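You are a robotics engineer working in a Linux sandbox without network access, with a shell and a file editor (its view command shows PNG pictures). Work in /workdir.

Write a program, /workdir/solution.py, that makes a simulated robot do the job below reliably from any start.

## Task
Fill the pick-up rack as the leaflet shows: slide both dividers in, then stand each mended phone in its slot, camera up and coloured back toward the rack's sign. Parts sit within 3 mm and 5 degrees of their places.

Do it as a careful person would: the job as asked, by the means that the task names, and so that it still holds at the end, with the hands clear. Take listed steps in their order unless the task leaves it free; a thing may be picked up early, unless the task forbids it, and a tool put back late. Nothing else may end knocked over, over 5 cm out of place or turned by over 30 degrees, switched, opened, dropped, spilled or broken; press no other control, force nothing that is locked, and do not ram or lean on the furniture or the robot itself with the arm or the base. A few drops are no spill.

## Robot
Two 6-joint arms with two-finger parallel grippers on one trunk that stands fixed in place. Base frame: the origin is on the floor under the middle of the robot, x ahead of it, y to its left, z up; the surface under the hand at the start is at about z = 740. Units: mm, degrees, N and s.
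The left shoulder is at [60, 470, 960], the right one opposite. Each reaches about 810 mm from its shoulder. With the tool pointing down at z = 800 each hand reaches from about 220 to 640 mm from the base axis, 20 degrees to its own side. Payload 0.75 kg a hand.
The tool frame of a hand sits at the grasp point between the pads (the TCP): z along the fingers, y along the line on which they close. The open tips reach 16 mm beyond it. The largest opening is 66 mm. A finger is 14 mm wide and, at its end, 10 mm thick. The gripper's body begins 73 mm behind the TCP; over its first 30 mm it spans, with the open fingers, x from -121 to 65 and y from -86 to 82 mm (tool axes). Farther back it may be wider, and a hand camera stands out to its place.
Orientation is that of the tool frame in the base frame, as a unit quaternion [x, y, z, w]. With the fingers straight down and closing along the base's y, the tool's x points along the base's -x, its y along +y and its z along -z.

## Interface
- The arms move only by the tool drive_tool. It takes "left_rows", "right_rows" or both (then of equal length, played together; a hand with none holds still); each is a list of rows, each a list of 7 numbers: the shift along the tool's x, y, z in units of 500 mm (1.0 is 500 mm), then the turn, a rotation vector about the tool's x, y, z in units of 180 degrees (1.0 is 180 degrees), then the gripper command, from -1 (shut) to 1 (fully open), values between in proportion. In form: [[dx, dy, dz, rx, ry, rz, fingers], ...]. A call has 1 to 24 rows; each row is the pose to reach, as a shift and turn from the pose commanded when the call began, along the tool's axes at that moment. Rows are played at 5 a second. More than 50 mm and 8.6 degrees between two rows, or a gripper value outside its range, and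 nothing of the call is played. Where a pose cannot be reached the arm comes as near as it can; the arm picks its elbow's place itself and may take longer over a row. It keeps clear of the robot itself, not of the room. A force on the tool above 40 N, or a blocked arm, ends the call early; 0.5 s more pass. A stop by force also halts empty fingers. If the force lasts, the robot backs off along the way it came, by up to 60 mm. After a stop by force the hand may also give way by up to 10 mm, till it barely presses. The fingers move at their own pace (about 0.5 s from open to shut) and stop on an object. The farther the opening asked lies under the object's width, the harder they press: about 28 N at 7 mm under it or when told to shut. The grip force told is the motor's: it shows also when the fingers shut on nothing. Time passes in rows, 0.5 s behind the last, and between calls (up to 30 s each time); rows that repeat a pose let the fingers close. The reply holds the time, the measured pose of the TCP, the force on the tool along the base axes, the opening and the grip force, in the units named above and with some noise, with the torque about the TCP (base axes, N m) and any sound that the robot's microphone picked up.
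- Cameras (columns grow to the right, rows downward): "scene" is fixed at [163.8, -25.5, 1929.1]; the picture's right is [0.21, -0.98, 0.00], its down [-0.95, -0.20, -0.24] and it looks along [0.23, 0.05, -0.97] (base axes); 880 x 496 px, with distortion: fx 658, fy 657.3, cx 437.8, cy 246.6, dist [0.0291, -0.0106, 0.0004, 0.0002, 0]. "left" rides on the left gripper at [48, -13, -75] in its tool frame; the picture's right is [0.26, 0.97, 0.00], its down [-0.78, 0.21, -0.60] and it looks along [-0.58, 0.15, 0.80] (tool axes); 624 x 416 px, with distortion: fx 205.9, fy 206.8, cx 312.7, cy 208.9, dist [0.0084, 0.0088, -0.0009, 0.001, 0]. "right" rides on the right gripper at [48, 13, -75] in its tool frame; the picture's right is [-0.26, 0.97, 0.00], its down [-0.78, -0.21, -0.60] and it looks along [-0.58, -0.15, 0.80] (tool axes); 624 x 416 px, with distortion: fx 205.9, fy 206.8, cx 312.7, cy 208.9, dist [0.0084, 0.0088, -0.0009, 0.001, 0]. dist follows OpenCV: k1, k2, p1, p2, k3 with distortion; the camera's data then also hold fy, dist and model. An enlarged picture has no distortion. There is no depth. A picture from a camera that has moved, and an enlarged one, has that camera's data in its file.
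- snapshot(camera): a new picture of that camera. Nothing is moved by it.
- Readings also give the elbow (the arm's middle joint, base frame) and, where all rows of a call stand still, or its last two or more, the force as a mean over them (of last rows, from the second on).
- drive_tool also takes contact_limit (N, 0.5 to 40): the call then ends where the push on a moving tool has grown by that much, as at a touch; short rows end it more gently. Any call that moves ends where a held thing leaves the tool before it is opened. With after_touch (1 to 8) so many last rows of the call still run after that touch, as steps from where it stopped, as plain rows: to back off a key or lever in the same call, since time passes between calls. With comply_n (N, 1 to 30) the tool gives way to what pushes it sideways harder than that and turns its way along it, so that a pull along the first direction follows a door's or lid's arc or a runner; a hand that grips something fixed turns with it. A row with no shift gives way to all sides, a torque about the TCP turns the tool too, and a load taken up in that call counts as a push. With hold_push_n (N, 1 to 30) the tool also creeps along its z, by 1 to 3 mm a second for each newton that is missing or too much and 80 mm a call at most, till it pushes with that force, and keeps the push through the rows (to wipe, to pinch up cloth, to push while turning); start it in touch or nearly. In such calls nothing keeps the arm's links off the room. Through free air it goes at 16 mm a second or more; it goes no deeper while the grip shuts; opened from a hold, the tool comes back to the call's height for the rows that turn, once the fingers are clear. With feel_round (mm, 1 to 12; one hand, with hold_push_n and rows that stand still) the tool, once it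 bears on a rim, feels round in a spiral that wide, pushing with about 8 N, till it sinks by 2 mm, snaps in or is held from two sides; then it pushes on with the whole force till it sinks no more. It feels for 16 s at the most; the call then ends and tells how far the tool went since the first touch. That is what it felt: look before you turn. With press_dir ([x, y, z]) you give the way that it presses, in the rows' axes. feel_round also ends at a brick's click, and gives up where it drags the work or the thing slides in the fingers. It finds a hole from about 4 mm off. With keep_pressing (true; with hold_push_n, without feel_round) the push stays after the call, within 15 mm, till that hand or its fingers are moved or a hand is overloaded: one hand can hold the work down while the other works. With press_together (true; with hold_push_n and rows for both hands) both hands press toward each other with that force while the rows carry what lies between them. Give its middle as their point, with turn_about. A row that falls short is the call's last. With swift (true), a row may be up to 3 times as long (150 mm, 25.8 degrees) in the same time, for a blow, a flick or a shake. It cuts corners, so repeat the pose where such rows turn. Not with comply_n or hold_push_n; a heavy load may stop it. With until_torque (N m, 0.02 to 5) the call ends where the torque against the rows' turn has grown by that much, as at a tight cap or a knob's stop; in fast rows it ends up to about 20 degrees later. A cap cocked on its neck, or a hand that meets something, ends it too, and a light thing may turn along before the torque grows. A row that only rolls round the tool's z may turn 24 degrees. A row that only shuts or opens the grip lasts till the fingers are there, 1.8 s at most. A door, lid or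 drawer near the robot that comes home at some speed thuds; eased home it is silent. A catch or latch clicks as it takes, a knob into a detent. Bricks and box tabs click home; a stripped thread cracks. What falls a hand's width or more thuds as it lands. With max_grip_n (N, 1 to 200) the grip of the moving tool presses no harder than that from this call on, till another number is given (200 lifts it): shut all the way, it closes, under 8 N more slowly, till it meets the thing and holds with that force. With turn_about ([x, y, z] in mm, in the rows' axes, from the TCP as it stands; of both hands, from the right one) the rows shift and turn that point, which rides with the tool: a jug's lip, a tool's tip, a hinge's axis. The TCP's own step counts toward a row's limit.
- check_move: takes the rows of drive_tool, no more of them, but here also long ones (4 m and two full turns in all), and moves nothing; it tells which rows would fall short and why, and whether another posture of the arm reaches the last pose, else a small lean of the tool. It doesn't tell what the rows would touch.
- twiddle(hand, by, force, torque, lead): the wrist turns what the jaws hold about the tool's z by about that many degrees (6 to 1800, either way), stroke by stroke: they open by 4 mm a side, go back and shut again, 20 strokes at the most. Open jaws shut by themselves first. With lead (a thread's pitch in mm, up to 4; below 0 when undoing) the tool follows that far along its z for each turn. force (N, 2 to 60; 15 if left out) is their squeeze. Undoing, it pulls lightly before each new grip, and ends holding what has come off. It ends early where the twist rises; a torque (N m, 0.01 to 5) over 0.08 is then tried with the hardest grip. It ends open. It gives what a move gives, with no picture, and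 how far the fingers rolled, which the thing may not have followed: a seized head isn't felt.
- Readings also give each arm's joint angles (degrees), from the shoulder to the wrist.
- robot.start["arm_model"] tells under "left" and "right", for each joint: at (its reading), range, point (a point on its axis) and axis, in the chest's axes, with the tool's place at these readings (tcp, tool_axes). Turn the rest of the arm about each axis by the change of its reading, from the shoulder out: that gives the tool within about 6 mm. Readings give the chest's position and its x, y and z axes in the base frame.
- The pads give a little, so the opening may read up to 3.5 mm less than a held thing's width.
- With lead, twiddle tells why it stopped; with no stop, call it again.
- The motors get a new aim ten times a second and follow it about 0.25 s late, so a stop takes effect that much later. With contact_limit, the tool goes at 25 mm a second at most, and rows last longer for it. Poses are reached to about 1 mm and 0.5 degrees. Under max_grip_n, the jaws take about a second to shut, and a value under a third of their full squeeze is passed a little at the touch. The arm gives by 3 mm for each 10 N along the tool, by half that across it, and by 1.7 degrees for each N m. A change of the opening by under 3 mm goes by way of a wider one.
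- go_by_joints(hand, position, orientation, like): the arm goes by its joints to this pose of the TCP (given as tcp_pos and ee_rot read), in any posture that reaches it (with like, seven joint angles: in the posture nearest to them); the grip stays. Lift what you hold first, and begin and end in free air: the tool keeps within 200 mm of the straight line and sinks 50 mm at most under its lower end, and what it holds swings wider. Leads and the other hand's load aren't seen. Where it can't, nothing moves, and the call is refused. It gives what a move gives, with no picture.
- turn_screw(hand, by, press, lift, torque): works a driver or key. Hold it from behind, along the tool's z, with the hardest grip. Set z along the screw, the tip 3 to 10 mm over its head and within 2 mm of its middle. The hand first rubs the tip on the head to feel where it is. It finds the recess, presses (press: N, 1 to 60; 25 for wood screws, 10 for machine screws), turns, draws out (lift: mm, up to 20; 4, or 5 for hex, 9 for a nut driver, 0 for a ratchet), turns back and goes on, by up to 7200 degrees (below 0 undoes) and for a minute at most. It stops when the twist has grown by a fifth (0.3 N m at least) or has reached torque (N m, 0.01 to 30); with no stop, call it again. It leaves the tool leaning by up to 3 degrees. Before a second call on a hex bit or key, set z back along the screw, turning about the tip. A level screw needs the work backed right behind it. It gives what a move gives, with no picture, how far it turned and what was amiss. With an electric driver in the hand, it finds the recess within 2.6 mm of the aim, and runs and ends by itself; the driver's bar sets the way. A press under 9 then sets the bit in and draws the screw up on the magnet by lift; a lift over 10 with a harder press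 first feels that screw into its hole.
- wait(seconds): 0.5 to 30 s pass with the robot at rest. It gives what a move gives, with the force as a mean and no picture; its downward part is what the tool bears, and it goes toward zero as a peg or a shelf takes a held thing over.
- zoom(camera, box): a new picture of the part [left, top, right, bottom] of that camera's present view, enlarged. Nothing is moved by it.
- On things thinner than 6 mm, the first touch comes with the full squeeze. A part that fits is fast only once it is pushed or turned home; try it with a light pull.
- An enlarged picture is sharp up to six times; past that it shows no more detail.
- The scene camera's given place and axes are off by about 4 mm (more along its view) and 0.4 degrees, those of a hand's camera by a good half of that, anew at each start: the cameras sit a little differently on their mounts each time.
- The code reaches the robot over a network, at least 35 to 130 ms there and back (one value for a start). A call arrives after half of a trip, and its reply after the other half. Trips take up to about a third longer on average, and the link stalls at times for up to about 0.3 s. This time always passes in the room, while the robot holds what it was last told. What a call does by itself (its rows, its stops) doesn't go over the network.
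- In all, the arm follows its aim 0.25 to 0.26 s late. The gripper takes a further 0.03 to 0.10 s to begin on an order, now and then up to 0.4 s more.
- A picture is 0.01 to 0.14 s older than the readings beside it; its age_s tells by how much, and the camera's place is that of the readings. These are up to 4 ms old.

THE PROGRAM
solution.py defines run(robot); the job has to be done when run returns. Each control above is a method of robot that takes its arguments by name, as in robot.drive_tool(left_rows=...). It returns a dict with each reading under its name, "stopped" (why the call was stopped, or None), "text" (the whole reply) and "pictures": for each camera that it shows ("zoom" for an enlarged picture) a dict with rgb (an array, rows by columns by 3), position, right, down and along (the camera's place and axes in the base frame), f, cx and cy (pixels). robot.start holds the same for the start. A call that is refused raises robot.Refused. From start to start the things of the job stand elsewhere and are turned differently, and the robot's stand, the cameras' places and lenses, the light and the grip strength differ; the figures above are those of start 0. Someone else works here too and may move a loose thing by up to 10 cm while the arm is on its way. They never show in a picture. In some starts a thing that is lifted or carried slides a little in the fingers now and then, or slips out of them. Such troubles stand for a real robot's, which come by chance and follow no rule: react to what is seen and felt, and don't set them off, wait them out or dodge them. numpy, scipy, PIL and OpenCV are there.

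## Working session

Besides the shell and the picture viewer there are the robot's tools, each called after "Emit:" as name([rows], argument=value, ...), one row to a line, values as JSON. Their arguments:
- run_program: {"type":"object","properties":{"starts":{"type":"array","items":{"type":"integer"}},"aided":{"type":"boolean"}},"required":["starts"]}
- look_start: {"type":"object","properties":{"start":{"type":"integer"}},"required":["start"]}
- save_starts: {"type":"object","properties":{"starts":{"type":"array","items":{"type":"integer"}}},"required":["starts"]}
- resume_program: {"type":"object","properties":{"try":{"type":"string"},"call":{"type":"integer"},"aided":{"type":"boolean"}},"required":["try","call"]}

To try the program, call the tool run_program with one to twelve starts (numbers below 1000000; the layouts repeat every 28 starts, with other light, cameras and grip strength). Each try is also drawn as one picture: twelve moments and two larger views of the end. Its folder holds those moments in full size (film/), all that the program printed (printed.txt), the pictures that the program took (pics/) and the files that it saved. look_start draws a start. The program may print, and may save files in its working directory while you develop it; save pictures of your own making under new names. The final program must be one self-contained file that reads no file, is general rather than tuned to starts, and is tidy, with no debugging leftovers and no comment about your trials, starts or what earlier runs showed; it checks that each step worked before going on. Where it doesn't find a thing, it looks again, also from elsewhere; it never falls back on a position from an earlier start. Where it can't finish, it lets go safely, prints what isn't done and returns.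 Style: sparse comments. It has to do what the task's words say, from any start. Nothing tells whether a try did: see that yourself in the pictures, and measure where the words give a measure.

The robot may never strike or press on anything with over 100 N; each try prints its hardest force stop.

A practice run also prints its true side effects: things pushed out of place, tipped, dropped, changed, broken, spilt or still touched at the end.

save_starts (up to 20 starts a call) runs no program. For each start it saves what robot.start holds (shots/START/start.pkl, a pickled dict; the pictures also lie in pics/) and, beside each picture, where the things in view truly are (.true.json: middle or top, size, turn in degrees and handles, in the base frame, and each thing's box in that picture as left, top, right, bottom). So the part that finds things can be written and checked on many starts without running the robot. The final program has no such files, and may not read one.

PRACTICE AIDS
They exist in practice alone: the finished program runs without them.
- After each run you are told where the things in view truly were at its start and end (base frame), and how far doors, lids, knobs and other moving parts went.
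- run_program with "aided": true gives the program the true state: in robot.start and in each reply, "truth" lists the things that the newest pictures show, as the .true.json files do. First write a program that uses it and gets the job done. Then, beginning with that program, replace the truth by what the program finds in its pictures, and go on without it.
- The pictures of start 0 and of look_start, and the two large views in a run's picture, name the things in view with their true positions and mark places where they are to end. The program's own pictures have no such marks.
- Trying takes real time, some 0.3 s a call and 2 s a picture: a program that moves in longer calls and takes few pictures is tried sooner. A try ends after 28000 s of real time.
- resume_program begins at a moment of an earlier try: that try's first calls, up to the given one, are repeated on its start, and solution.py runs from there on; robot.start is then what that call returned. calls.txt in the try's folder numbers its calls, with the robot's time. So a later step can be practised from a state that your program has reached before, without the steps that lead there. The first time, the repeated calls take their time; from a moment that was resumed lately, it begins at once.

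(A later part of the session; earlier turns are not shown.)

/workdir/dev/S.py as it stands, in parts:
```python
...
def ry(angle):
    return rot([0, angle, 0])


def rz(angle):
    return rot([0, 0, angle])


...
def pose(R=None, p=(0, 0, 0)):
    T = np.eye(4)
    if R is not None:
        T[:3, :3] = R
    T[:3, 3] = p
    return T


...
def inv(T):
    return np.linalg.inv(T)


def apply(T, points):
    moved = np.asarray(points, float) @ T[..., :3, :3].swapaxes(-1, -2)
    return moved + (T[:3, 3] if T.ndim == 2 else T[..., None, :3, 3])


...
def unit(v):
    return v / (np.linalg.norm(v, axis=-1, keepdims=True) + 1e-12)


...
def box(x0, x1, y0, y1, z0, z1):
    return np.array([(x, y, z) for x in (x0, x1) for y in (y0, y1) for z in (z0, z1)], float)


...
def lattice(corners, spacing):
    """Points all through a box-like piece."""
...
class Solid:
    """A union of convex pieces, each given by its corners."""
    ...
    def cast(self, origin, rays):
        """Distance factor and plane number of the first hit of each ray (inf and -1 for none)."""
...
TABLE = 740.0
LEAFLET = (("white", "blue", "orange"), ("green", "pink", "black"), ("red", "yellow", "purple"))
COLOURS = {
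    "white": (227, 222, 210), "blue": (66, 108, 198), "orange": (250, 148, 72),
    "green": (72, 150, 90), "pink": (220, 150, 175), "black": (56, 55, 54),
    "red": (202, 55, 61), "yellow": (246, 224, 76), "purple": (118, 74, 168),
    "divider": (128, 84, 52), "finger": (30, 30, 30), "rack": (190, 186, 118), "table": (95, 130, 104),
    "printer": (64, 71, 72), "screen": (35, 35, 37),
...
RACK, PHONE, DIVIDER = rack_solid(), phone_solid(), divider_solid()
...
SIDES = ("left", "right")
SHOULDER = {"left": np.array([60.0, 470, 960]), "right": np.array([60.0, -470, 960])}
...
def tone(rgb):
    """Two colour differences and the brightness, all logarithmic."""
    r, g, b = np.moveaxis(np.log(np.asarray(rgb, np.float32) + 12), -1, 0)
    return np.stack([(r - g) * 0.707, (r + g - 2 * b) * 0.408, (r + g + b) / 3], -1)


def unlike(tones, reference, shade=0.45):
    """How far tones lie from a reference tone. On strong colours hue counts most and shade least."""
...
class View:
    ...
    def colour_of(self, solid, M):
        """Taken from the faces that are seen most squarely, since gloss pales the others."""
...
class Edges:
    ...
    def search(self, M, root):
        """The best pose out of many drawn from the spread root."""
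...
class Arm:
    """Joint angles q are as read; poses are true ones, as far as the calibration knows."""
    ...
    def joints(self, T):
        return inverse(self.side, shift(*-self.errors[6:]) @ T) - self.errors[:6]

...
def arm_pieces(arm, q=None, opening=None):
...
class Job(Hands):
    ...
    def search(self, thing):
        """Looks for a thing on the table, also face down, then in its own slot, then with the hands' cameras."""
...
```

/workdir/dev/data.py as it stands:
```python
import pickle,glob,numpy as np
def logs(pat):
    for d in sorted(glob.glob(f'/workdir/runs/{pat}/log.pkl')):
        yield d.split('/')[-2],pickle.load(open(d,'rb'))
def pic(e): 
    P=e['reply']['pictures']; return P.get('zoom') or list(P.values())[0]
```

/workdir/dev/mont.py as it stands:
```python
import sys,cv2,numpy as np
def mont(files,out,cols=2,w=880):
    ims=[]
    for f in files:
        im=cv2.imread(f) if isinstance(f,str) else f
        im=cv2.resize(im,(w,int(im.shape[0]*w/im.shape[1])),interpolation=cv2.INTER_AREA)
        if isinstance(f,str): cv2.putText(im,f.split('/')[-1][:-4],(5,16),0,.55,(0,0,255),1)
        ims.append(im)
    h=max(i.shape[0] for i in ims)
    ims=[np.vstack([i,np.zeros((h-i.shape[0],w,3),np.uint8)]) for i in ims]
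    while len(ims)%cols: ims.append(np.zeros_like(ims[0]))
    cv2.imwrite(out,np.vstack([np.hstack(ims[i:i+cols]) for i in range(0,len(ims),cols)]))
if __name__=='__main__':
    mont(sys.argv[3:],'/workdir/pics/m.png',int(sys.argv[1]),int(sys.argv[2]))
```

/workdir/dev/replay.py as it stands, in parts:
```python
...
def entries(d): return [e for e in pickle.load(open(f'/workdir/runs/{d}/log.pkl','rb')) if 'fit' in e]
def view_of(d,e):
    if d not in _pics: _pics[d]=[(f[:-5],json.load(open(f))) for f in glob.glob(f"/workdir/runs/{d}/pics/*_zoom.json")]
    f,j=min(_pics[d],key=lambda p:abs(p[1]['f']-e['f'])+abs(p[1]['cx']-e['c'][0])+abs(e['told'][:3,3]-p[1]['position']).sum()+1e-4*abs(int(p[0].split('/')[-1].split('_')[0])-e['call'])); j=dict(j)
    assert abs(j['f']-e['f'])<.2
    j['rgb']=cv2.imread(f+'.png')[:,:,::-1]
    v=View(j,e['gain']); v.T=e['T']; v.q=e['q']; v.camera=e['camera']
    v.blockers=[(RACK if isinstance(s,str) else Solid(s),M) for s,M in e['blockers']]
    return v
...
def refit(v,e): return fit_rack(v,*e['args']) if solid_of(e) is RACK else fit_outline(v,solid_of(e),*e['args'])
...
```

```bash
cd /workdir/dev; cat dv.py replay.py | cut -c1-200; cat > t80.py <<'E'
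from dv import *
import json
from scipy.optimize import least_squares
C={58:[(561,203),(686,360),(846,184),(659,59)],140:[(518,178),(650,330),(791,161),(605,37)],124:[(561,160),(665,329),(834,178),(669,17)],171:[(314,263),(409,185),(357,85),(239,156)],32:[(364,250),(444,186),(405,70),(309,133)]}
for n,c in C.items():
    j=json.load(open(f'../shots/{n}/pics/000_scene.json'))
    K=np.array([[j['f'],0,j['cx']],[0,j.get('fy',j['f']),j['cy']],[0,0,1]]); u=cv2.undistortPoints(np.array(c,float)[:,None],K,np.array(j['dist']))[:,0]
    R=np.c_[j['right'],j['down'],j['along']]
    def f(p):
        x,y,yaw,W,H,lean=p; s,cs=np.sin(np.radians(lean)),np.cos(np.radians(lean))
        P=apply(pose(rz(yaw),(x,y,740)),np.array([[0,W/2,0],[0,-W/2,0],[H*s,-W/2,H*cs],[H*s,W/2,H*cs]]))
        Q=(P-j['position'])@R
        return ((Q[:,:2]/Q[:,2:]-u)*j['f']).ravel()
    r=least_squares(f,[700,0,0,400,300,25]); print(n,r.x.round(1),np.abs(r.fun).max().round(1))
E
python3 t80.py
```

```text
from S import *
from data import *
from mont import mont
import time
np.set_printoptions(suppress=True,linewidth=200,precision=2)
def nominal(h):
    return twist(np.array([48,-12.8,-75,-31.14,-23.99,72.42]) if h=='left' else np.array([48,12.8,-75,-25.67,-33.42,100.78]))
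def handview(e,h,w=66):
    v=View(pic(e)); v.read=v.told@inv(nominal(h))
    v.blockers=[(fingers_solid(w,3),inv(nominal(h)))]
    return v
def draw(view,items,k=1.5,im=None):
    if im is None: im=cv2.resize(view.image[:,:,::-1].astype(np.uint8),None,fx=k,fy=k,interpolation=cv2.INTER_CUBIC)
    for solid,M,col in items:
        X,u,n,_=view.edge_points(solid,M,4)
        for p in u: cv2.circle(im,tuple(((p+.5)*k*8-4).astype(int).tolist()),7,col,-1,cv2.LINE_AA,3)
    return im
def truth_rack(tr):
    t=[t for t in tr if t['name']=='pick-up rack'][0]; return pose(rz(t['yaw']),[*t['centre'][:2],740])
def truth_phone(tr,c):
    t=[t for t in tr if t['name']==c+' mended phone'][0]; return pose(rz(t['yaw']),t['centre']),t['tilt']
from dv import *
import json,glob,pickle
_pics={}
def entries(d): return [e for e in pickle.load(open(f'/workdir/runs/{d}/log.pkl','rb')) if 'fit' in e]
def view_of(d,e):
    if d not in _pics: _pics[d]=[(f[:-5],json.load(open(f))) for f in glob.glob(f"/workdir/runs/{d}/pics/*_zoom.json")]
    f,j=min(_pics[d],key=lambda p:abs(p[1]['f']-e['f'])+abs(p[1]['cx']-e['c'][0])+abs(e['told'][:3,3]-p[1]['position']).sum()+1e-4*abs(int(p[0].split('/')[-1].split('_')[0])-e['call'])); j=dict(j)
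    assert abs(j['f']-e['f'])<.2
    j['rgb']=cv2.imread(f+'.png')[:,:,::-1]
    v=View(j,e['gain']); v.T=e['T']; v.q=e['q']; v.camera=e['camera']
    v.blockers=[(RACK if isinstance(s,str) else Solid(s),M) for s,M in e['blockers']]
    return v
def solid_of(e): return {'R':RACK,'P':PHONE,'D':DIVIDER}[e['kind']] if isinstance(e['kind'],str) else Solid(e['kind'])
def refit(v,e): return fit_rack(v,*e['args']) if solid_of(e) is RACK else fit_outline(v,solid_of(e),*e['args'])
if __name__=='__main__':
    import sys
    d=sys.argv[1]; ims=[]
    for e in entries(d):
        if str(e['n']) in sys.argv[2:]:
            v=view_of(d,e); f=refit(v,e); s=solid_of(e)
            print(e['n'],'old %.2f new %.2f'%(e['fit'][1],f.quality),'col %.1f'%unlike(tone(v.colour_of(s,f.M)),tone(e['args'][-1])) if s is not RACK else '',untwist(inv(e['args'][0])@f.M),'sd',np.sqr
            im=draw(v,[(s,e['args'][0],(255,0,0)),(s,f.M,(0,0,255))],1); cv2.putText(im,str(e['n']),(5,20),0,.7,(0,0,255),2); ims.append(im)
    mont(ims,'/workdir/pics/m.png',3,600)
58 [ 703.1 -166.2   -1.7  412.6  293.8   29.5] 0.6
140 [701.3  64.1   4.4 430.6 298.   29.9] 0.5
124 [716.6 -74.2   0.5 409.5 298.9  30. ] 1.4
171 [697.7 -38.   -3.4 409.5 300.1  30.3] 2.6
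32 [650.7 -41.7  -4.1 359.  364.7  20.7] 1.8
```

```bash
cd /workdir/dev; cat p1_geom.py | sed -n 1,153p | grep -n -A14 -E 'def lattice|class Solid|def cast|def distance' | cut -c1-140 | head -90; cat > t81.py <<'E'
from dv import *
import json,glob,pickle
st=pickle.load(open('../shots/0/start.pkl','rb'))
arms={s:Arm(s,st) for s in SIDES}
import S
S.BONE=60
grid=lattice(box(250,700,-560,450,TABLE,TABLE),15)
opts=[(sw,r) for sw in (45,70,90,110) for r in (325,420)]
for f in sorted(glob.glob('../shots/*/pics/000_scene.json')):
    j=json.load(open(f)); eye=np.array(j['position']); 
    for s,a in arms.items():
        side=np.sign(SHOULDER[s][1]); h=[]
        for sw,r in opts:
            T=pose(rz(side*sw),SHOULDER[s])@pose(ry(180),(r,0,70))
            h.append(int((Solid(arm_pieces(a,a.joints(T))).cast(eye,grid-eye)[0]<1).sum()))
        if h[0]: print(f.split('/')[2],s,eye.round(),h,len(grid))
E
python3 t81.py
```

```text
99:def lattice(corners, spacing):
100-    """Points all through a box-like piece."""
101-    points = corners.reshape(2, 2, 2, 3)
102-    for axis, step in enumerate(np.broadcast_to(spacing, 3)):
103-        a, b = np.split(points, 2, axis)
104-        count = int(np.linalg.norm(b - a, axis=-1).max() / step) + 2
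105-        points = np.concatenate([a + share * (b - a) for share in np.linspace(0, 1, count)], axis)
106-    return points.reshape(-1, 3)
107-
108-
109:class Solid:
110-    """A union of convex pieces, each given by its corners."""
111-
112-    def __init__(self, corners):
113-        self.corners = list(corners)
114-        self.points = np.vstack(corners)
115-        self.hulls = [ConvexHull(piece) for piece in corners]
116-        self.pieces = [h.equations[np.unique(h.equations.round(4) + 0.0, axis=0, return_index=True)[1]]
117-                       for h in self.hulls]
118-        self.planes = np.vstack(self.pieces)
119-        self.first = np.cumsum([0] + [len(p) for p in self.pieces])
120-
121-    @cached_property
122-    def edges(self):
123-        """For each edge its ends, the normals of its two faces and the middle of its piece."""
--
129:    def cast(self, origin, rays):
130-        """Distance factor and plane number of the first hit of each ray (inf and -1 for none)."""
131-        rays = np.ascontiguousarray(rays.T, np.float32)
132-        best = np.full(rays.shape[1], np.inf, np.float32)
133-        face = np.full(rays.shape[1], -1)
134-        for planes, first in zip(self.pieces, self.first):
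135-            height = (planes[:, :3] @ origin + planes[:, 3]).astype(np.float32)
136-            front = np.flatnonzero(height > 0)
137-            if not len(front):
138-                continue
139-            rate = (-planes[:, :3].T / np.where(abs(height) < 1e-6, -1e-6, height)).T.astype(np.float32) @ rays
140-            enter = rate[front].min(0)
141-            hit = np.flatnonzero((enter > np.maximum(rate[height <= 0].max(0), 1e-9)) & (enter > 1 / best))
142-            best[hit] = 1 / enter[hit]
143-            face[hit] = first + front[rate[front][:, hit].argmin(0)]
--
146:    def distance(self, points):
147-        """Signed distance, on the short side outside corners."""
148-        flat = np.ascontiguousarray(points.reshape(-1, 3).T, np.float32)
149-        nearest = np.full(flat.shape[1], np.inf, np.float32)
150-        for planes in self.pieces:
151-            planes = planes.astype(np.float32)
152-            np.minimum(nearest, (planes[:, :3] @ flat + planes[:, 3:]).max(0), out=nearest)
153-        return nearest.reshape(points.shape[:-1])
117 right [ -23. -340. 2092.] [12, 6, 0, 0, 0, 0, 0, 0] 4416
118 right [ -50. -409. 2094.] [56, 38, 10, 0, 0, 0, 0, 0] 4416
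124 right [ 262. -762. 1516.] [772, 912, 0, 0, 0, 0, 0, 0] 4416
140 right [ 223. -695. 1459.] [1216, 1184, 0, 0, 0, 0, 0, 0] 4416
171 left [  90.  718. 1498.] [2458, 1880, 672, 486, 0, 0, 0, 0] 4416
173 right [ -29. -302. 2098.] [2, 2, 0, 0, 0, 0, 0, 0] 4416
32 left [  38.  712. 1699.] [766, 548, 206, 124, 0, 0, 0, 0] 4416
34 right [  92. -525. 2111.] [42, 40, 0, 0, 0, 0, 0, 0] 4416
38 right [  -31. -1408.  1850.] [2742, 2926, 1532, 1720, 46, 0, 0, 0] 4416
58 right [ 190. -875. 1397.] [4354, 4234, 734, 1182, 0, 0, 0, 0] 4416
66 right [  88. -463. 2108.] [12, 12, 0, 0, 0, 0, 0, 0] 4416
```

```bash
cd /workdir/dev; cat data.py | cut -c1-180; cat > t82.py <<'E'
from replay import *
import sys
out=[]
for d in sorted(glob.glob('/workdir/runs/02[01]_start*')):
    d=d.split('/')[-1]
    if d in('021_start38',): continue
    names={}
    for l in open(f'/workdir/runs/{d}/dbg.txt'):
        w=l.split()
        if len(w)>5 and w[0][0]=='f' and w[0][1:].isdigit() and w[4]=='phone' and 'err' in l:
            err=np.array(l.split('err [')[1].split(']')[0].split(),float)
            names[int(w[0][1:])]=(w[3],'plain' in l,np.linalg.norm(err))
    last=None
    for e in entries(d):
        if e['n'] in names and e['fit'][1]>0.5 and names[e['n']][2]<22 and e['call']!=last or (e['n'] in names and e['camera']=='scene' and e['fit'][1]>0.6 and names[e['n']][2]<12 and e['n']%3==0):
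            last=e['call']
            try: v=view_of(d,e)
            except AssertionError: continue
            M=e['fit'][0]
            out.append(dict(d=d,n=e['n'],cam=e['camera'],name=names[e['n']][0],loose=names[e['n']][1],rgb=v.colour_of(PHONE,M),cos=unit(inv(M)[:3,3])[2],q=e['fit'][1],pts=e['fit'][3]))
    print(d,len(out),flush=True)
pickle.dump(out,open('cols.pkl','wb'))
E
time python3 t82.py | tail -3
```

```text
import pickle,glob,numpy as np
def logs(pat):
    for d in sorted(glob.glob(f'/workdir/runs/{pat}/log.pkl')):
        yield d.split('/')[-2],pickle.load(open(d,'rb'))
def pic(e): 
    P=e['reply']['pictures']; return P.get('zoom') or list(P.values())[0]
021_start39 2245
021_start40 2427
021_start41 2611
real	2m5.382s
user	1m58.821s
sys	0m5.647s
```

```bash
cd /workdir/dev; cat > t83.py <<'E'
from dv import *
import pickle,collections
D=[r for r in pickle.load(open('cols.pkl','rb')) if r['cos']>-0.6 and r['rgb'].any()]
names=[c for row in LEAFLET for c in row]
G=collections.defaultdict(list)
for r in D:
    t=tone(r['rgb']); far=np.array([unlike(t,tone(COLOURS[c])) for c in names]); k=names.index(r['name'])
    o=np.delete(far,k); r['own']=far[k]; r['rival']=o.min(); r['who']=np.delete(names,k)[o.argmin()]
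    G[(r['cam']=='scene',r['loose'],r['cos']>0.3,r['name'])].append(r)
for key in sorted(G):
    R=G[key]; m=np.array([r['own']-r['rival'] for r in R]); own=np.array([r['own'] for r in R])
    bad=[r for r in R if r['own']>r['rival']]
    print('scene' if key[0] else 'hand ','loose' if key[1] else 'held ','back' if key[2] else 'edge',key[3].ljust(7),len(R),'own %.1f max %.1f'%(np.median(own),own.max()),'margin med %.1f max %.1f'%(np.median(m),m.max()),len(bad),collections.Counter(str(r['who']) for r in bad).most_common(2) or '')
E
python3 t83.py
```

```text
hand  held  edge black   107 own 0.8 max 4.2 margin med -1.0 max 2.8 18 [('white', 10), ('orange', 6)]
hand  held  edge blue    78 own 0.5 max 3.2 margin med -4.4 max 1.5 1 [('white', 1)]
hand  held  edge green   115 own 0.8 max 5.4 margin med -3.1 max 3.6 1 [('yellow', 1)]
hand  held  edge orange  79 own 0.5 max 1.9 margin med -1.6 max -0.2 0 
hand  held  edge pink    69 own 0.7 max 1.8 margin med -1.5 max 0.8 2 [('white', 2)]
hand  held  edge purple  138 own 0.6 max 4.2 margin med -3.9 max 3.3 1 [('white', 1)]
hand  held  edge red     83 own 0.4 max 0.8 margin med -2.5 max -1.4 0 
hand  held  edge white   67 own 0.4 max 1.1 margin med -2.4 max -1.1 0 
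hand  held  edge yellow  110 own 0.5 max 1.3 margin med -1.2 max -0.5 0 
hand  held  back black   18 own 0.4 max 1.2 margin med -1.2 max 0.3 1 [('white', 1)]
hand  held  back blue    33 own 0.3 max 1.0 margin med -5.1 max -3.1 0 
hand  held  back green   17 own 0.6 max 1.3 margin med -4.2 max -1.4 0 
hand  held  back orange  28 own 0.4 max 1.1 margin med -1.6 max -1.0 0 
hand  held  back pink    20 own 0.4 max 1.1 margin med -1.9 max -0.7 0 
hand  held  back purple  19 own 0.4 max 0.9 margin med -4.6 max -3.2 0 
hand  held  back red     23 own 0.3 max 0.5 margin med -2.6 max -1.9 0 
hand  held  back white   30 own 0.5 max 1.5 margin med -2.2 max -1.0 0 
hand  held  back yellow  14 own 0.6 max 0.9 margin med -1.2 max -0.7 0 
hand  loose edge green   1 own 0.7 max 0.7 margin med -3.5 max -3.5 0 
hand  loose edge purple  4 own 1.3 max 1.6 margin med -2.0 max -1.3 0 
hand  loose edge yellow  4 own 0.5 max 0.6 margin med -1.3 max -1.2 0 
hand  loose back black   44 own 0.5 max 0.9 margin med -1.1 max -0.3 0 
hand  loose back blue    26 own 0.3 max 1.7 margin med -5.1 max -1.5 0 
hand  loose back green   23 own 0.5 max 0.8 margin med -4.1 max -2.7 0 
hand  loose back orange  22 own 0.3 max 2.0 margin med -1.7 max -0.1 0 
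hand  loose back pink    65 own 0.4 max 1.2 margin med -1.8 max 0.0 1 [('white', 1)]
hand  loose back purple  19 own 0.4 max 0.7 margin med -4.3 max -3.4 0 
hand  loose back red     25 own 0.2 max 0.4 margin med -2.6 max -2.0 0 
hand  loose back white   57 own 0.2 max 0.7 margin med -2.7 max -2.0 0 
hand  loose back yellow  22 own 0.4 max 1.7 margin med -1.3 max -0.6 0 
scene held  edge black   66 own 0.9 max 4.4 margin med -0.2 max 3.0 22 [('white', 17), ('yellow', 5)]
scene held  edge blue    80 own 0.8 max 6.1 margin med -4.5 max 5.1 3 [('yellow', 3)]
scene held  edge green   59 own 0.6 max 11.8 margin med -3.1 max 11.2 9 [('yellow', 9)]
scene held  edge orange  93 own 1.6 max 3.8 margin med -0.1 max 1.3 13 [('white', 13)]
scene held  edge pink    64 own 2.6 max 7.9 margin med 2.1 max 6.8 58 [('white', 46), ('yellow', 7)]
scene held  edge purple  46 own 0.9 max 6.9 margin med -2.7 max 5.5 3 [('green', 1), ('yellow', 1)]
scene held  edge red     32 own 0.8 max 6.3 margin med -1.5 max 4.7 8 [('yellow', 4), ('orange', 3)]
scene held  edge white   133 own 0.6 max 4.6 margin med -2.5 max 3.6 4 [('yellow', 4)]
scene held  edge yellow  33 own 1.3 max 5.7 margin med -0.8 max 4.2 3 [('white', 2), ('green', 1)]
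scene held  back black   6 own 1.2 max 4.8 margin med 0.2 max 3.6 6 [('white', 5), ('yellow', 1)]
scene held  back blue    11 own 0.5 max 1.0 margin med -4.8 max -3.4 0 
scene held  back green   14 own 0.6 max 7.4 margin med -3.4 max 6.0 1 [('yellow', 1)]
scene held  back orange  14 own 1.0 max 6.9 margin med -0.7 max 5.4 1 [('green', 1)]
scene held  back pink    5 own 0.9 max 1.3 margin med -0.7 max -0.7 0 
scene held  back purple  1 own 0.6 max 0.6 margin med -3.8 max -3.8 0 
scene held  back red     5 own 0.6 max 0.6 margin med -1.9 max -1.9 0 
scene held  back white   34 own 0.8 max 0.8 margin med -2.7 max -2.7 0 
scene held  back yellow  3 own 0.6 max 0.6 margin med -1.4 max -1.4 0 
scene loose back black   58 own 0.3 max 1.0 margin med -1.3 max -0.2 0 
scene loose back blue    38 own 0.2 max 0.9 margin med -5.2 max -4.0 0 
scene loose back green   61 own 0.3 max 0.8 margin med -4.7 max -2.7 0 
scene loose back orange  34 own 0.6 max 1.4 margin med -0.8 max -0.2 0 
scene loose back pink    71 own 0.5 max 1.1 margin med -1.6 max -0.2 0 
scene loose back purple  62 own 0.4 max 0.8 margin med -4.5 max -3.0 0 
scene loose back red     57 own 0.2 max 0.5 margin med -2.6 max -2.1 0 
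scene loose back white   53 own 0.3 max 0.6 margin med -2.8 max -2.3 0 
scene loose back yellow  65 own 0.5 max 1.8 margin med -1.7 max -0.6 0 
```

```bash
cd /workdir/dev; sed -n '217,232p;234,255p' ../runs/021_start38/dbg.txt | grep -E 'orange|>|go' | sed -e 's/  */ /g' | cut -c1-170; echo; grep -n -E 'purple' ../runs/021_start38/dbg.txt | sed -e 's/  */ /g' | cut -c1-170 | sed -n '1,4p;14,32p'
```

```text
 > search 184 t 249.9 orange phone
 go c184-185 right at [ 290. -700. 1030.] q [-45. -6. 103. -2. 83. -3.] off [-0.6 0.6 -0.6 -0.1 -0.3 -0.1] w 21.2
 f147 c187 scene orange phone q 0.43 n 117 col 0.4 plain 0.12 end 0.01 d [-0.4 1.3 -1.8 -2.6 2.3 1.8] err [ 40.2 401.1 -1.8] yaw 179.7 (tilt 3/0)
 f148 c188 scene orange phone q 0.07 n 105 col 6.6 plain 0.54 end 3.29 d [-1.1 -1.7 -4.3 -1.2 -1.1 1. ] err [ 70.4 364.8 -4.3] yaw 92.1 (tilt 2/0)
 f149 c189 scene orange phone q 0.48 n 129 col 1.8 plain 0.89 end -2.06 d [ -6.4 -6.1 -15.5 0.9 2. 0.2] err [ 62.7 610.2 -15.5] yaw -177.7 (tilt 2/0)
 f150 c190 scene orange phone q 0.37 n 112 col 1.6 plain 0.17 end -0.02 d [ 2.2 -1.4 -1.2 0.5 -3. -0.6] err [ 73.7 437.6 -1.2] yaw 90.4 (tilt 3/0)
 f151 c191 scene orange phone q 0.28 n 101 col 5.4 plain 0.96 end 0.00 d [-0.5 -0.8 -1. -0.6 -4.7 -3.9] err [262.4 279.2 1. ] yaw -13.1 (tilt 5/0)
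 f152 c192 scene orange phone q 0.11 n 93 col 6.9 plain 0.01 end 0.00 d [ -1.9 -1. -1.4 -14.9 -0.9 3.4] err [ -20.3 -182.3 1.4] yaw 81.5 (tilt 15/0)
 f153 c193 scene orange phone q 0.68 n 71 col 5.4 plain 0.97 end 0.00 d [-1.2 -6.2 -6.3 13.4 -0.1 3. ] err [ -5.9 -109.7 6.3] yaw 76.0 (tilt 13/0)
 f154 c194 scene orange phone q 0.07 n 124 col 7.0 plain 0.06 end 0.00 d [ -3.2 -1.6 -10.2 -1.6 11.8 0.5] err [ -51.2 -173.2 10.2] yaw -12.4 (tilt 12/0)
 > pick 194 t 255.9 orange phone
 go c195-197 left at [369.8 -53.6 823.7] q [ -51. 48. 66. -39. 51. -105.] off [-0.4 0.2 -0.3 -0.1 0. -0.3] w 66.0
 f155 c198 left orange phone q 0.25 n 137 col 5.4 plain 0.97 end 0.00 d [ 10.9 -17.4 -6.7 -9.7 1.8 -0.8] err [ 11.6 -87.9 8.4] yaw 76.6 (tilt 4/0)
 f156 c198 left orange phone q 0.22 n 144 col 5.4 plain 0.97 end 0.00 d [ 11.3 -16.1 -7.3 -0.2 0.5 0.1] err [ 12.1 -87.3 5.3] yaw 75.9 (tilt 1/0)
 f157 c198 left orange phone q 0.24 n 132 col 5.4 plain 0.96 end 0.00 d [ 11.1 -17.6 -8.4 -7.9 -1.3 2.5] err [ 11.8 -88.2 10.2] yaw 73.8 (tilt 6/0)
Trying again: the orange phone is not where it was.
 go c198-200 left at [ 290. 700. 1030.] q [ 45. -6. 103. -3. 83. 2.] off [-0.2 0.6 0.5 -0.1 -0.2 0. ] w 66.0
 > pick 216 t 272.9 orange phone
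 go c217-218 right at [ 411.9 -123.8 849. ] q [37. 48. 60. 17. 91. 33.] off [-0.1 -1.1 0.5 0.1 -0.1 -0. ] w 66.0
 f174 c219 right orange phone q 0.19 n 186 col 6.6 plain 0.93 end 0.00 d [ 1.3 -4.3 -7.3 -2.9 0.5 0.2] err [ -1. -97.9 6. ] yaw 75.7 (tilt 10/0)
 f175 c219 right orange phone q 0.25 n 145 col 6.6 plain 0.96 end 0.00 d [ 3.9 -6.7 -7.5 0.5 0.3 -0. ] err [ 2.6 -94.5 5.5] yaw 76.0 (tilt 1/0)
 f176 c219 right orange phone q 0.24 n 185 col 6.5 plain 0.94 end 0.00 d [ 8.6 -5.6 -6.8 -5.7 5.9 -2.9] err [ 6.5 -98.5 5.9] yaw 77.8 (tilt 10/0)
Trying again: the orange phone is not where it was.

30: f028 c31 scene purple phone q 0.91 n 57 col 0.5 plain 0.99 end 0.27 d [13. 1.1 -0.7 -0.4 -4.1 -9.9] err [-4.7 3.8 8.3] yaw 0.1 (tilt 4/4)
47: > calibrate 39 t 10.7 right purple phone 
48: f046 c40 scene purple phone q 0.90 n 58 col 0.5 plain 0.99 end 0.26 d [ 0.1 -0.4 -0.5 -0.1 -0. -0. ] err [-3.7 5.7 6.6] yaw 0.1 (tilt 4/4)
50: f048 c43 right purple phone q 0.82 n 141 col 0.8 plain 0.99 end 1.88 d [ -9.5 2.5 -12.2 0.7 2.1 3.4] err [ 1.5 -1.9 -5.9] yaw 3.5 (tilt 2/4)
1002: f616 c812 scene purple phone q 0.02 n 144 col 5.3 plain 0.42 end -3.04 d [-2.8 0.7 -7.9 10.6 6.5 -1.5] err [48.3 10.2 1.1] yaw -76.9 (tilt 12/4)
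1003: f617 c813 scene purple phone q 0.19 n 120 col 1.6 plain 0.38 end 1.17 d [-2.4 -6.3 -5.7 4.1 0.9 1.4] err [-4. 49.2 3.3] yaw -90.6 (tilt 4/4)
1004: f618 c814 scene purple phone q 0.03 n 112 col 5.2 plain 0.96 end 1.17 d [-2.9 -0.2 0.7 -2.3 -0.9 -1.5] err [42.7 66.4 9.7] yaw 8.5 (tilt 2/4)
1147: f696 c897 scene purple phone q 0.76 n 56 col 0.8 plain 0.30 end 2.06 d [10.4 -0.6 2.3 10.3 -5.5 -8.5] err [ 3.4 5.1 11.3] yaw 1.0 (tilt 12/4)
1148: f697 c898 scene purple phone q 0.05 n 91 col 5.2 plain 0.94 end -0.25 d [ 2.2 0.3 0.2 -6.6 0.7 3.8] err [45.6 61.2 9.2] yaw 0.8 (tilt 7/4)
1149: f698 c899 scene purple phone q 0.02 n 148 col 5.2 plain 0.58 end -1.56 d [-3.3 -0.4 -9.1 16. 5.8 -2.8] err [59.3 9.2 -0.1] yaw -74.9 (tilt 17/4)
1163: f708 c910 scene purple phone q 0.77 n 55 col 0.5 plain 0.23 end 2.22 d [11.2 0.8 -1.2 6.3 -5.1 -9. ] err [2.1 4.2 7.8] yaw 0.7 (tilt 8/4)
1164: f709 c911 scene purple phone q 0.03 n 81 col 5.2 plain 0.95 end 0.50 d [ 3.9 -0.1 1.1 -1.5 -2.1 1.8] err [44.5 62.5 10.1] yaw -1.2 (tilt 3/4)
1165: f710 c912 scene purple phone q 0.03 n 138 col 5.2 plain 0.50 end -1.97 d [-1.1 4.3 -8.3 18.2 7. 0.2] err [55.5 12.9 0.7] yaw -71.7 (tilt 20/4)
1193: f727 c935 scene purple phone q 0.78 n 54 col 0.8 plain 0.30 end 2.11 d [ 8.2 -0.9 2.9 10.4 -5.3 -8.5] err [ 3.1 4.4 11.9] yaw 1.0 (tilt 12/4)
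1194: f728 c936 scene purple phone q 0.05 n 111 col 5.2 plain 0.93 end 0.78 d [-0.6 0.4 -1. -1.5 3.1 3.2] err [45.2 59.3 8. ] yaw 0.2 (tilt 3/4)
1195: f729 c937 scene purple phone q 0.03 n 129 col 5.1 plain 0.48 end -2.55 d [-0.3 6. -7. 13.3 11.5 -0.9] err [51.8 11.9 2. ] yaw -75.6 (tilt 18/4)
1209: f739 c950 scene purple phone q 0.76 n 57 col 1.1 plain 0.29 end 2.11 d [ 8.1 -0.8 2.9 10.2 -5.7 -8.5] err [ 3.1 4.3 11.9] yaw 1.0 (tilt 12/4)
1210: f740 c951 scene purple phone q 0.05 n 108 col 5.2 plain 0.94 end 0.93 d [-0.5 0.3 -0.8 -0.3 -0.7 3.5] err [45.2 59.4 8.2] yaw 0.5 (tilt 1/4)
1211: f741 c952 scene purple phone q 0.03 n 127 col 5.1 plain 0.49 end -2.48 d [-0.1 5.8 -6.5 14.3 11.7 -0.4] err [52.1 12. 2.5] yaw -74.9 (tilt 19/4)
1225: f751 c963 scene purple phone q 0.77 n 57 col 1.0 plain 0.29 end 2.09 d [ 7.9 -1.3 2.5 10.1 -5.5 -8.6] err [ 3.5 4.7 11.5] yaw 1.0 (tilt 11/4)
1226: f752 c964 scene purple phone q 0.03 n 84 col 5.2 plain 0.95 end 1.11 d [ 2.1 0.4 -0.2 -0. -0.8 2.1] err [43.2 61. 8.8] yaw -0.9 (tilt 1/4)
1227: f753 c965 scene purple phone q 0.03 n 132 col 5.1 plain 0.48 end -2.58 d [-0.4 5.8 -6.9 13. 11.7 -1.4] err [52. 11.8 2.1] yaw -76.0 (tilt 17/4)
1262: f773 c992 scene purple phone q 0.78 n 57 col 0.9 plain 0.29 end 2.10 d [ 7.9 -1.3 2.5 10.1 -5.4 -8.6] err [ 3.5 4.7 11.5] yaw 1.0 (tilt 11/4)
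```

```bash
cd /workdir/dev; cat > t84.py <<'E'
from replay import *
import sys,S,re
rows=[]
for d in sorted(glob.glob('/workdir/runs/01[89]_start*')+glob.glob('/workdir/runs/02[01]_start*')):
    d=d.split('/')[-1]
    info={}
    for l in open(f'/workdir/runs/{d}/dbg.txt'):
        w=l.split()
        if len(w)>5 and w[0][0]=='f' and w[0][1:].isdigit() and w[4]=='phone' and 'err' in l and 'plain' not in l and w[2]!='scene':
            m=re.search(r'tilt (\d+)/(\d+)',l); info[int(w[0][1:])]=(w[3],int(m.group(2)))
    for e in entries(d):
        if e['n'] in info:
            cos=unit(inv(e['args'][0])[:3,3])[2]
            if -0.62<cos<-0.25: rows.append((d,e,cos,info[e['n']]))
print(len(rows))
pickle.dump(rows,open('slant.pkl','wb'))
import collections
print(collections.Counter((d,i[0]) for d,e,c,i in rows))
print(np.histogram([c for d,e,c,i in rows],8))
E
time python3 t84.py
```

```text
37
Counter({('021_start30', 'blue'): 14, ('018_start2', 'black'): 8, ('018_start13', 'yellow'): 4, ('021_start32', 'blue'): 4, ('018_start1', 'green'): 2, ('018_start10', 'green'): 2, ('018_start11', 'blue'): 2, ('018_start1', 'blue'): 1})
(array([ 5,  5, 13,  7,  0,  2,  0,  5]), array([-0.61, -0.56, -0.52, -0.47, -0.43, -0.38, -0.34, -0.3 , -0.25]))
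real	0m4.471s
user	0m4.332s
sys	0m0.323s
```

```bash
cd /workdir/dev; cat > t85.py <<'E'
from replay import *
import S
rows=pickle.load(open('slant.pkl','rb'))
def tilt(v,M): return np.degrees(np.arccos((v.T@M)[2,2]))
for d,e,cos,(c,tt) in rows:
    try: v=view_of(d,e)
    except AssertionError: continue
    out=[]
    for th in -0.6,-0.22:
        S.shows_screen=lambda M: unit(inv(M)[:3,3])[2]<th
        f=refit(v,e); out.append('q %.2f n %3d tilt %5.1f'%(f.quality,f.points,tilt(v,f.M)))
    print(d,e['n'],c,'cos %.2f'%cos,'prior %.1f'%np.linalg.norm(e['args'][1][3]),'guess %.1f'%tilt(v,e['args'][0]),'true',tt,'|',' | '.join(out))
E
python3 t85.py
```

```text
018_start1 338 blue cos -0.45 prior 9.1 guess 79.5 true 0 | q 0.12 n  49 tilt  76.0 | q 0.40 n 116 tilt  93.1
018_start1 496 green cos -0.53 prior 9.1 guess 36.0 true 27 | q 0.20 n  50 tilt  31.2 | q 0.32 n 105 tilt  40.1
018_start1 497 green cos -0.25 prior 9.1 guess 18.1 true 27 | q 0.24 n  47 tilt  16.5 | q 0.32 n  97 tilt  31.0
018_start10 369 green cos -0.37 prior 9.1 guess 38.3 true 1 | q 0.29 n  49 tilt  30.1 | q 0.28 n  47 tilt  30.1
018_start10 380 green cos -0.36 prior 9.1 guess 38.0 true 17 | q 0.50 n  48 tilt  25.5 | q 0.37 n  93 tilt  41.6
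018_start11 112 blue cos -0.51 prior 9.1 guess 59.9 true 1 | q 0.27 n  50 tilt  57.7 | q 0.32 n  81 tilt  47.2
018_start11 113 blue cos -0.25 prior 9.1 guess 40.0 true 1 | q 0.36 n  50 tilt  30.5 | q 0.46 n  50 tilt  35.1
018_start13 356 yellow cos -0.56 prior 9.1 guess 59.8 true 1 | q 0.30 n  50 tilt  50.9 | q 0.37 n 115 tilt  74.6
018_start13 357 yellow cos -0.28 prior 9.1 guess 39.8 true 1 | q 0.13 n  47 tilt  31.4 | q 0.28 n  48 tilt  32.9
018_start13 367 yellow cos -0.55 prior 9.1 guess 48.1 true 53 | q 0.28 n  49 tilt  45.3 | q 0.31 n 107 tilt  52.1
018_start13 368 yellow cos -0.27 prior 9.1 guess 43.0 true 53 | q 0.28 n  46 tilt  44.9 | q 0.30 n  95 tilt  47.3
018_start2 215 black cos -0.59 prior 9.1 guess 61.2 true 10 | q 0.37 n 123 tilt  83.6 | q 0.29 n  92 tilt  43.7
018_start2 216 black cos -0.29 prior 9.1 guess 41.2 true 10 | q 0.74 n  50 tilt  59.2 | q 0.31 n  92 tilt  53.7
018_start2 223 black cos -0.46 prior 1.3 guess 137.3 true 110 | q 0.33 n  47 tilt 137.5 | q 0.14 n 129 tilt 137.3
018_start2 224 black cos -0.46 prior 7.8 guess 137.3 true 110 | q 0.39 n  47 tilt 136.8 | q 0.25 n 122 tilt 137.5
018_start2 229 black cos -0.46 prior 9.1 guess 137.3 true 110 | q 0.38 n  47 tilt 136.5 | q 0.22 n 127 tilt 131.6
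018_start2 242 black cos -0.46 prior 1.3 guess 121.2 true 104 | q 0.20 n  49 tilt 121.5 | q 0.16 n 132 tilt 121.7
018_start2 243 black cos -0.46 prior 7.8 guess 121.2 true 104 | q 0.30 n  50 tilt 120.9 | q 0.29 n  97 tilt 118.0
018_start2 248 black cos -0.46 prior 9.1 guess 121.2 true 104 | q 0.26 n  48 tilt 120.6 | q 0.28 n 117 tilt 118.6
021_start30 137 blue cos -0.48 prior 2.0 guess 61.2 true 61 | q 0.88 n  55 tilt  61.5 | q 0.87 n 125 tilt  61.2
021_start30 138 blue cos -0.50 prior 1.6 guess 61.5 true 61 | q 0.88 n  53 tilt  62.0 | q 0.85 n 129 tilt  61.2
021_start30 139 blue cos -0.54 prior 1.3 guess 62.0 true 61 | q 0.85 n  50 tilt  61.9 | q 0.82 n 133 tilt  61.8
021_start30 140 blue cos -0.54 prior 7.8 guess 62.0 true 61 | q 0.89 n  52 tilt  54.5 | q 0.82 n 133 tilt  61.5
021_start30 141 blue cos -0.48 prior 1.3 guess 90.0 true 100 | q 0.90 n  52 tilt  89.4 | q 0.57 n 127 tilt  91.1
021_start30 142 blue cos -0.48 prior 7.8 guess 90.0 true 100 | q 0.90 n  52 tilt  90.6 | q 0.70 n 133 tilt  97.6
021_start30 145 blue cos -0.48 prior 1.3 guess 91.2 true 104 | q 0.90 n  52 tilt  91.0 | q 0.74 n  82 tilt  92.8
021_start30 146 blue cos -0.48 prior 7.8 guess 91.2 true 104 | q 0.90 n  50 tilt  95.0 | q 0.74 n 127 tilt 101.8
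021_start30 148 blue cos -0.48 prior 1.3 guess 90.6 true 105 | q 0.90 n  52 tilt  90.7 | q 0.77 n  77 tilt  92.6
021_start30 149 blue cos -0.48 prior 7.8 guess 90.6 true 105 | q 0.91 n  50 tilt  95.8 | q 0.78 n 120 tilt 103.0
021_start30 151 blue cos -0.48 prior 1.3 guess 90.0 true 105 | q 0.90 n  52 tilt  90.2 | q 0.74 n  79 tilt  91.9
021_start30 152 blue cos -0.48 prior 7.8 guess 90.0 true 105 | q 0.90 n  50 tilt  94.3 | q 0.77 n 121 tilt 102.9
021_start30 154 blue cos -0.48 prior 1.3 guess 90.3 true 106 | q 0.90 n  52 tilt  90.5 | q 0.74 n  79 tilt  92.6
021_start30 155 blue cos -0.48 prior 7.8 guess 90.3 true 106 | q 0.90 n  50 tilt  95.2 | q 0.77 n 119 tilt 103.8
021_start32 111 blue cos -0.59 prior 2.0 guess 67.5 true 67 | q 0.86 n  56 tilt  66.1 | q 0.86 n 139 tilt  67.7
021_start32 112 blue cos -0.60 prior 1.6 guess 66.1 true 67 | q 0.86 n 142 tilt  68.5 | q 0.86 n 142 tilt  68.5
021_start32 121 blue cos -0.61 prior 1.3 guess 89.5 true 91 | q 0.87 n  94 tilt  89.5 | q 0.87 n  94 tilt  89.5
021_start32 122 blue cos -0.61 prior 7.8 guess 89.5 true 91 | q 0.86 n  91 tilt  89.5 | q 0.86 n  91 tilt  89.5
```

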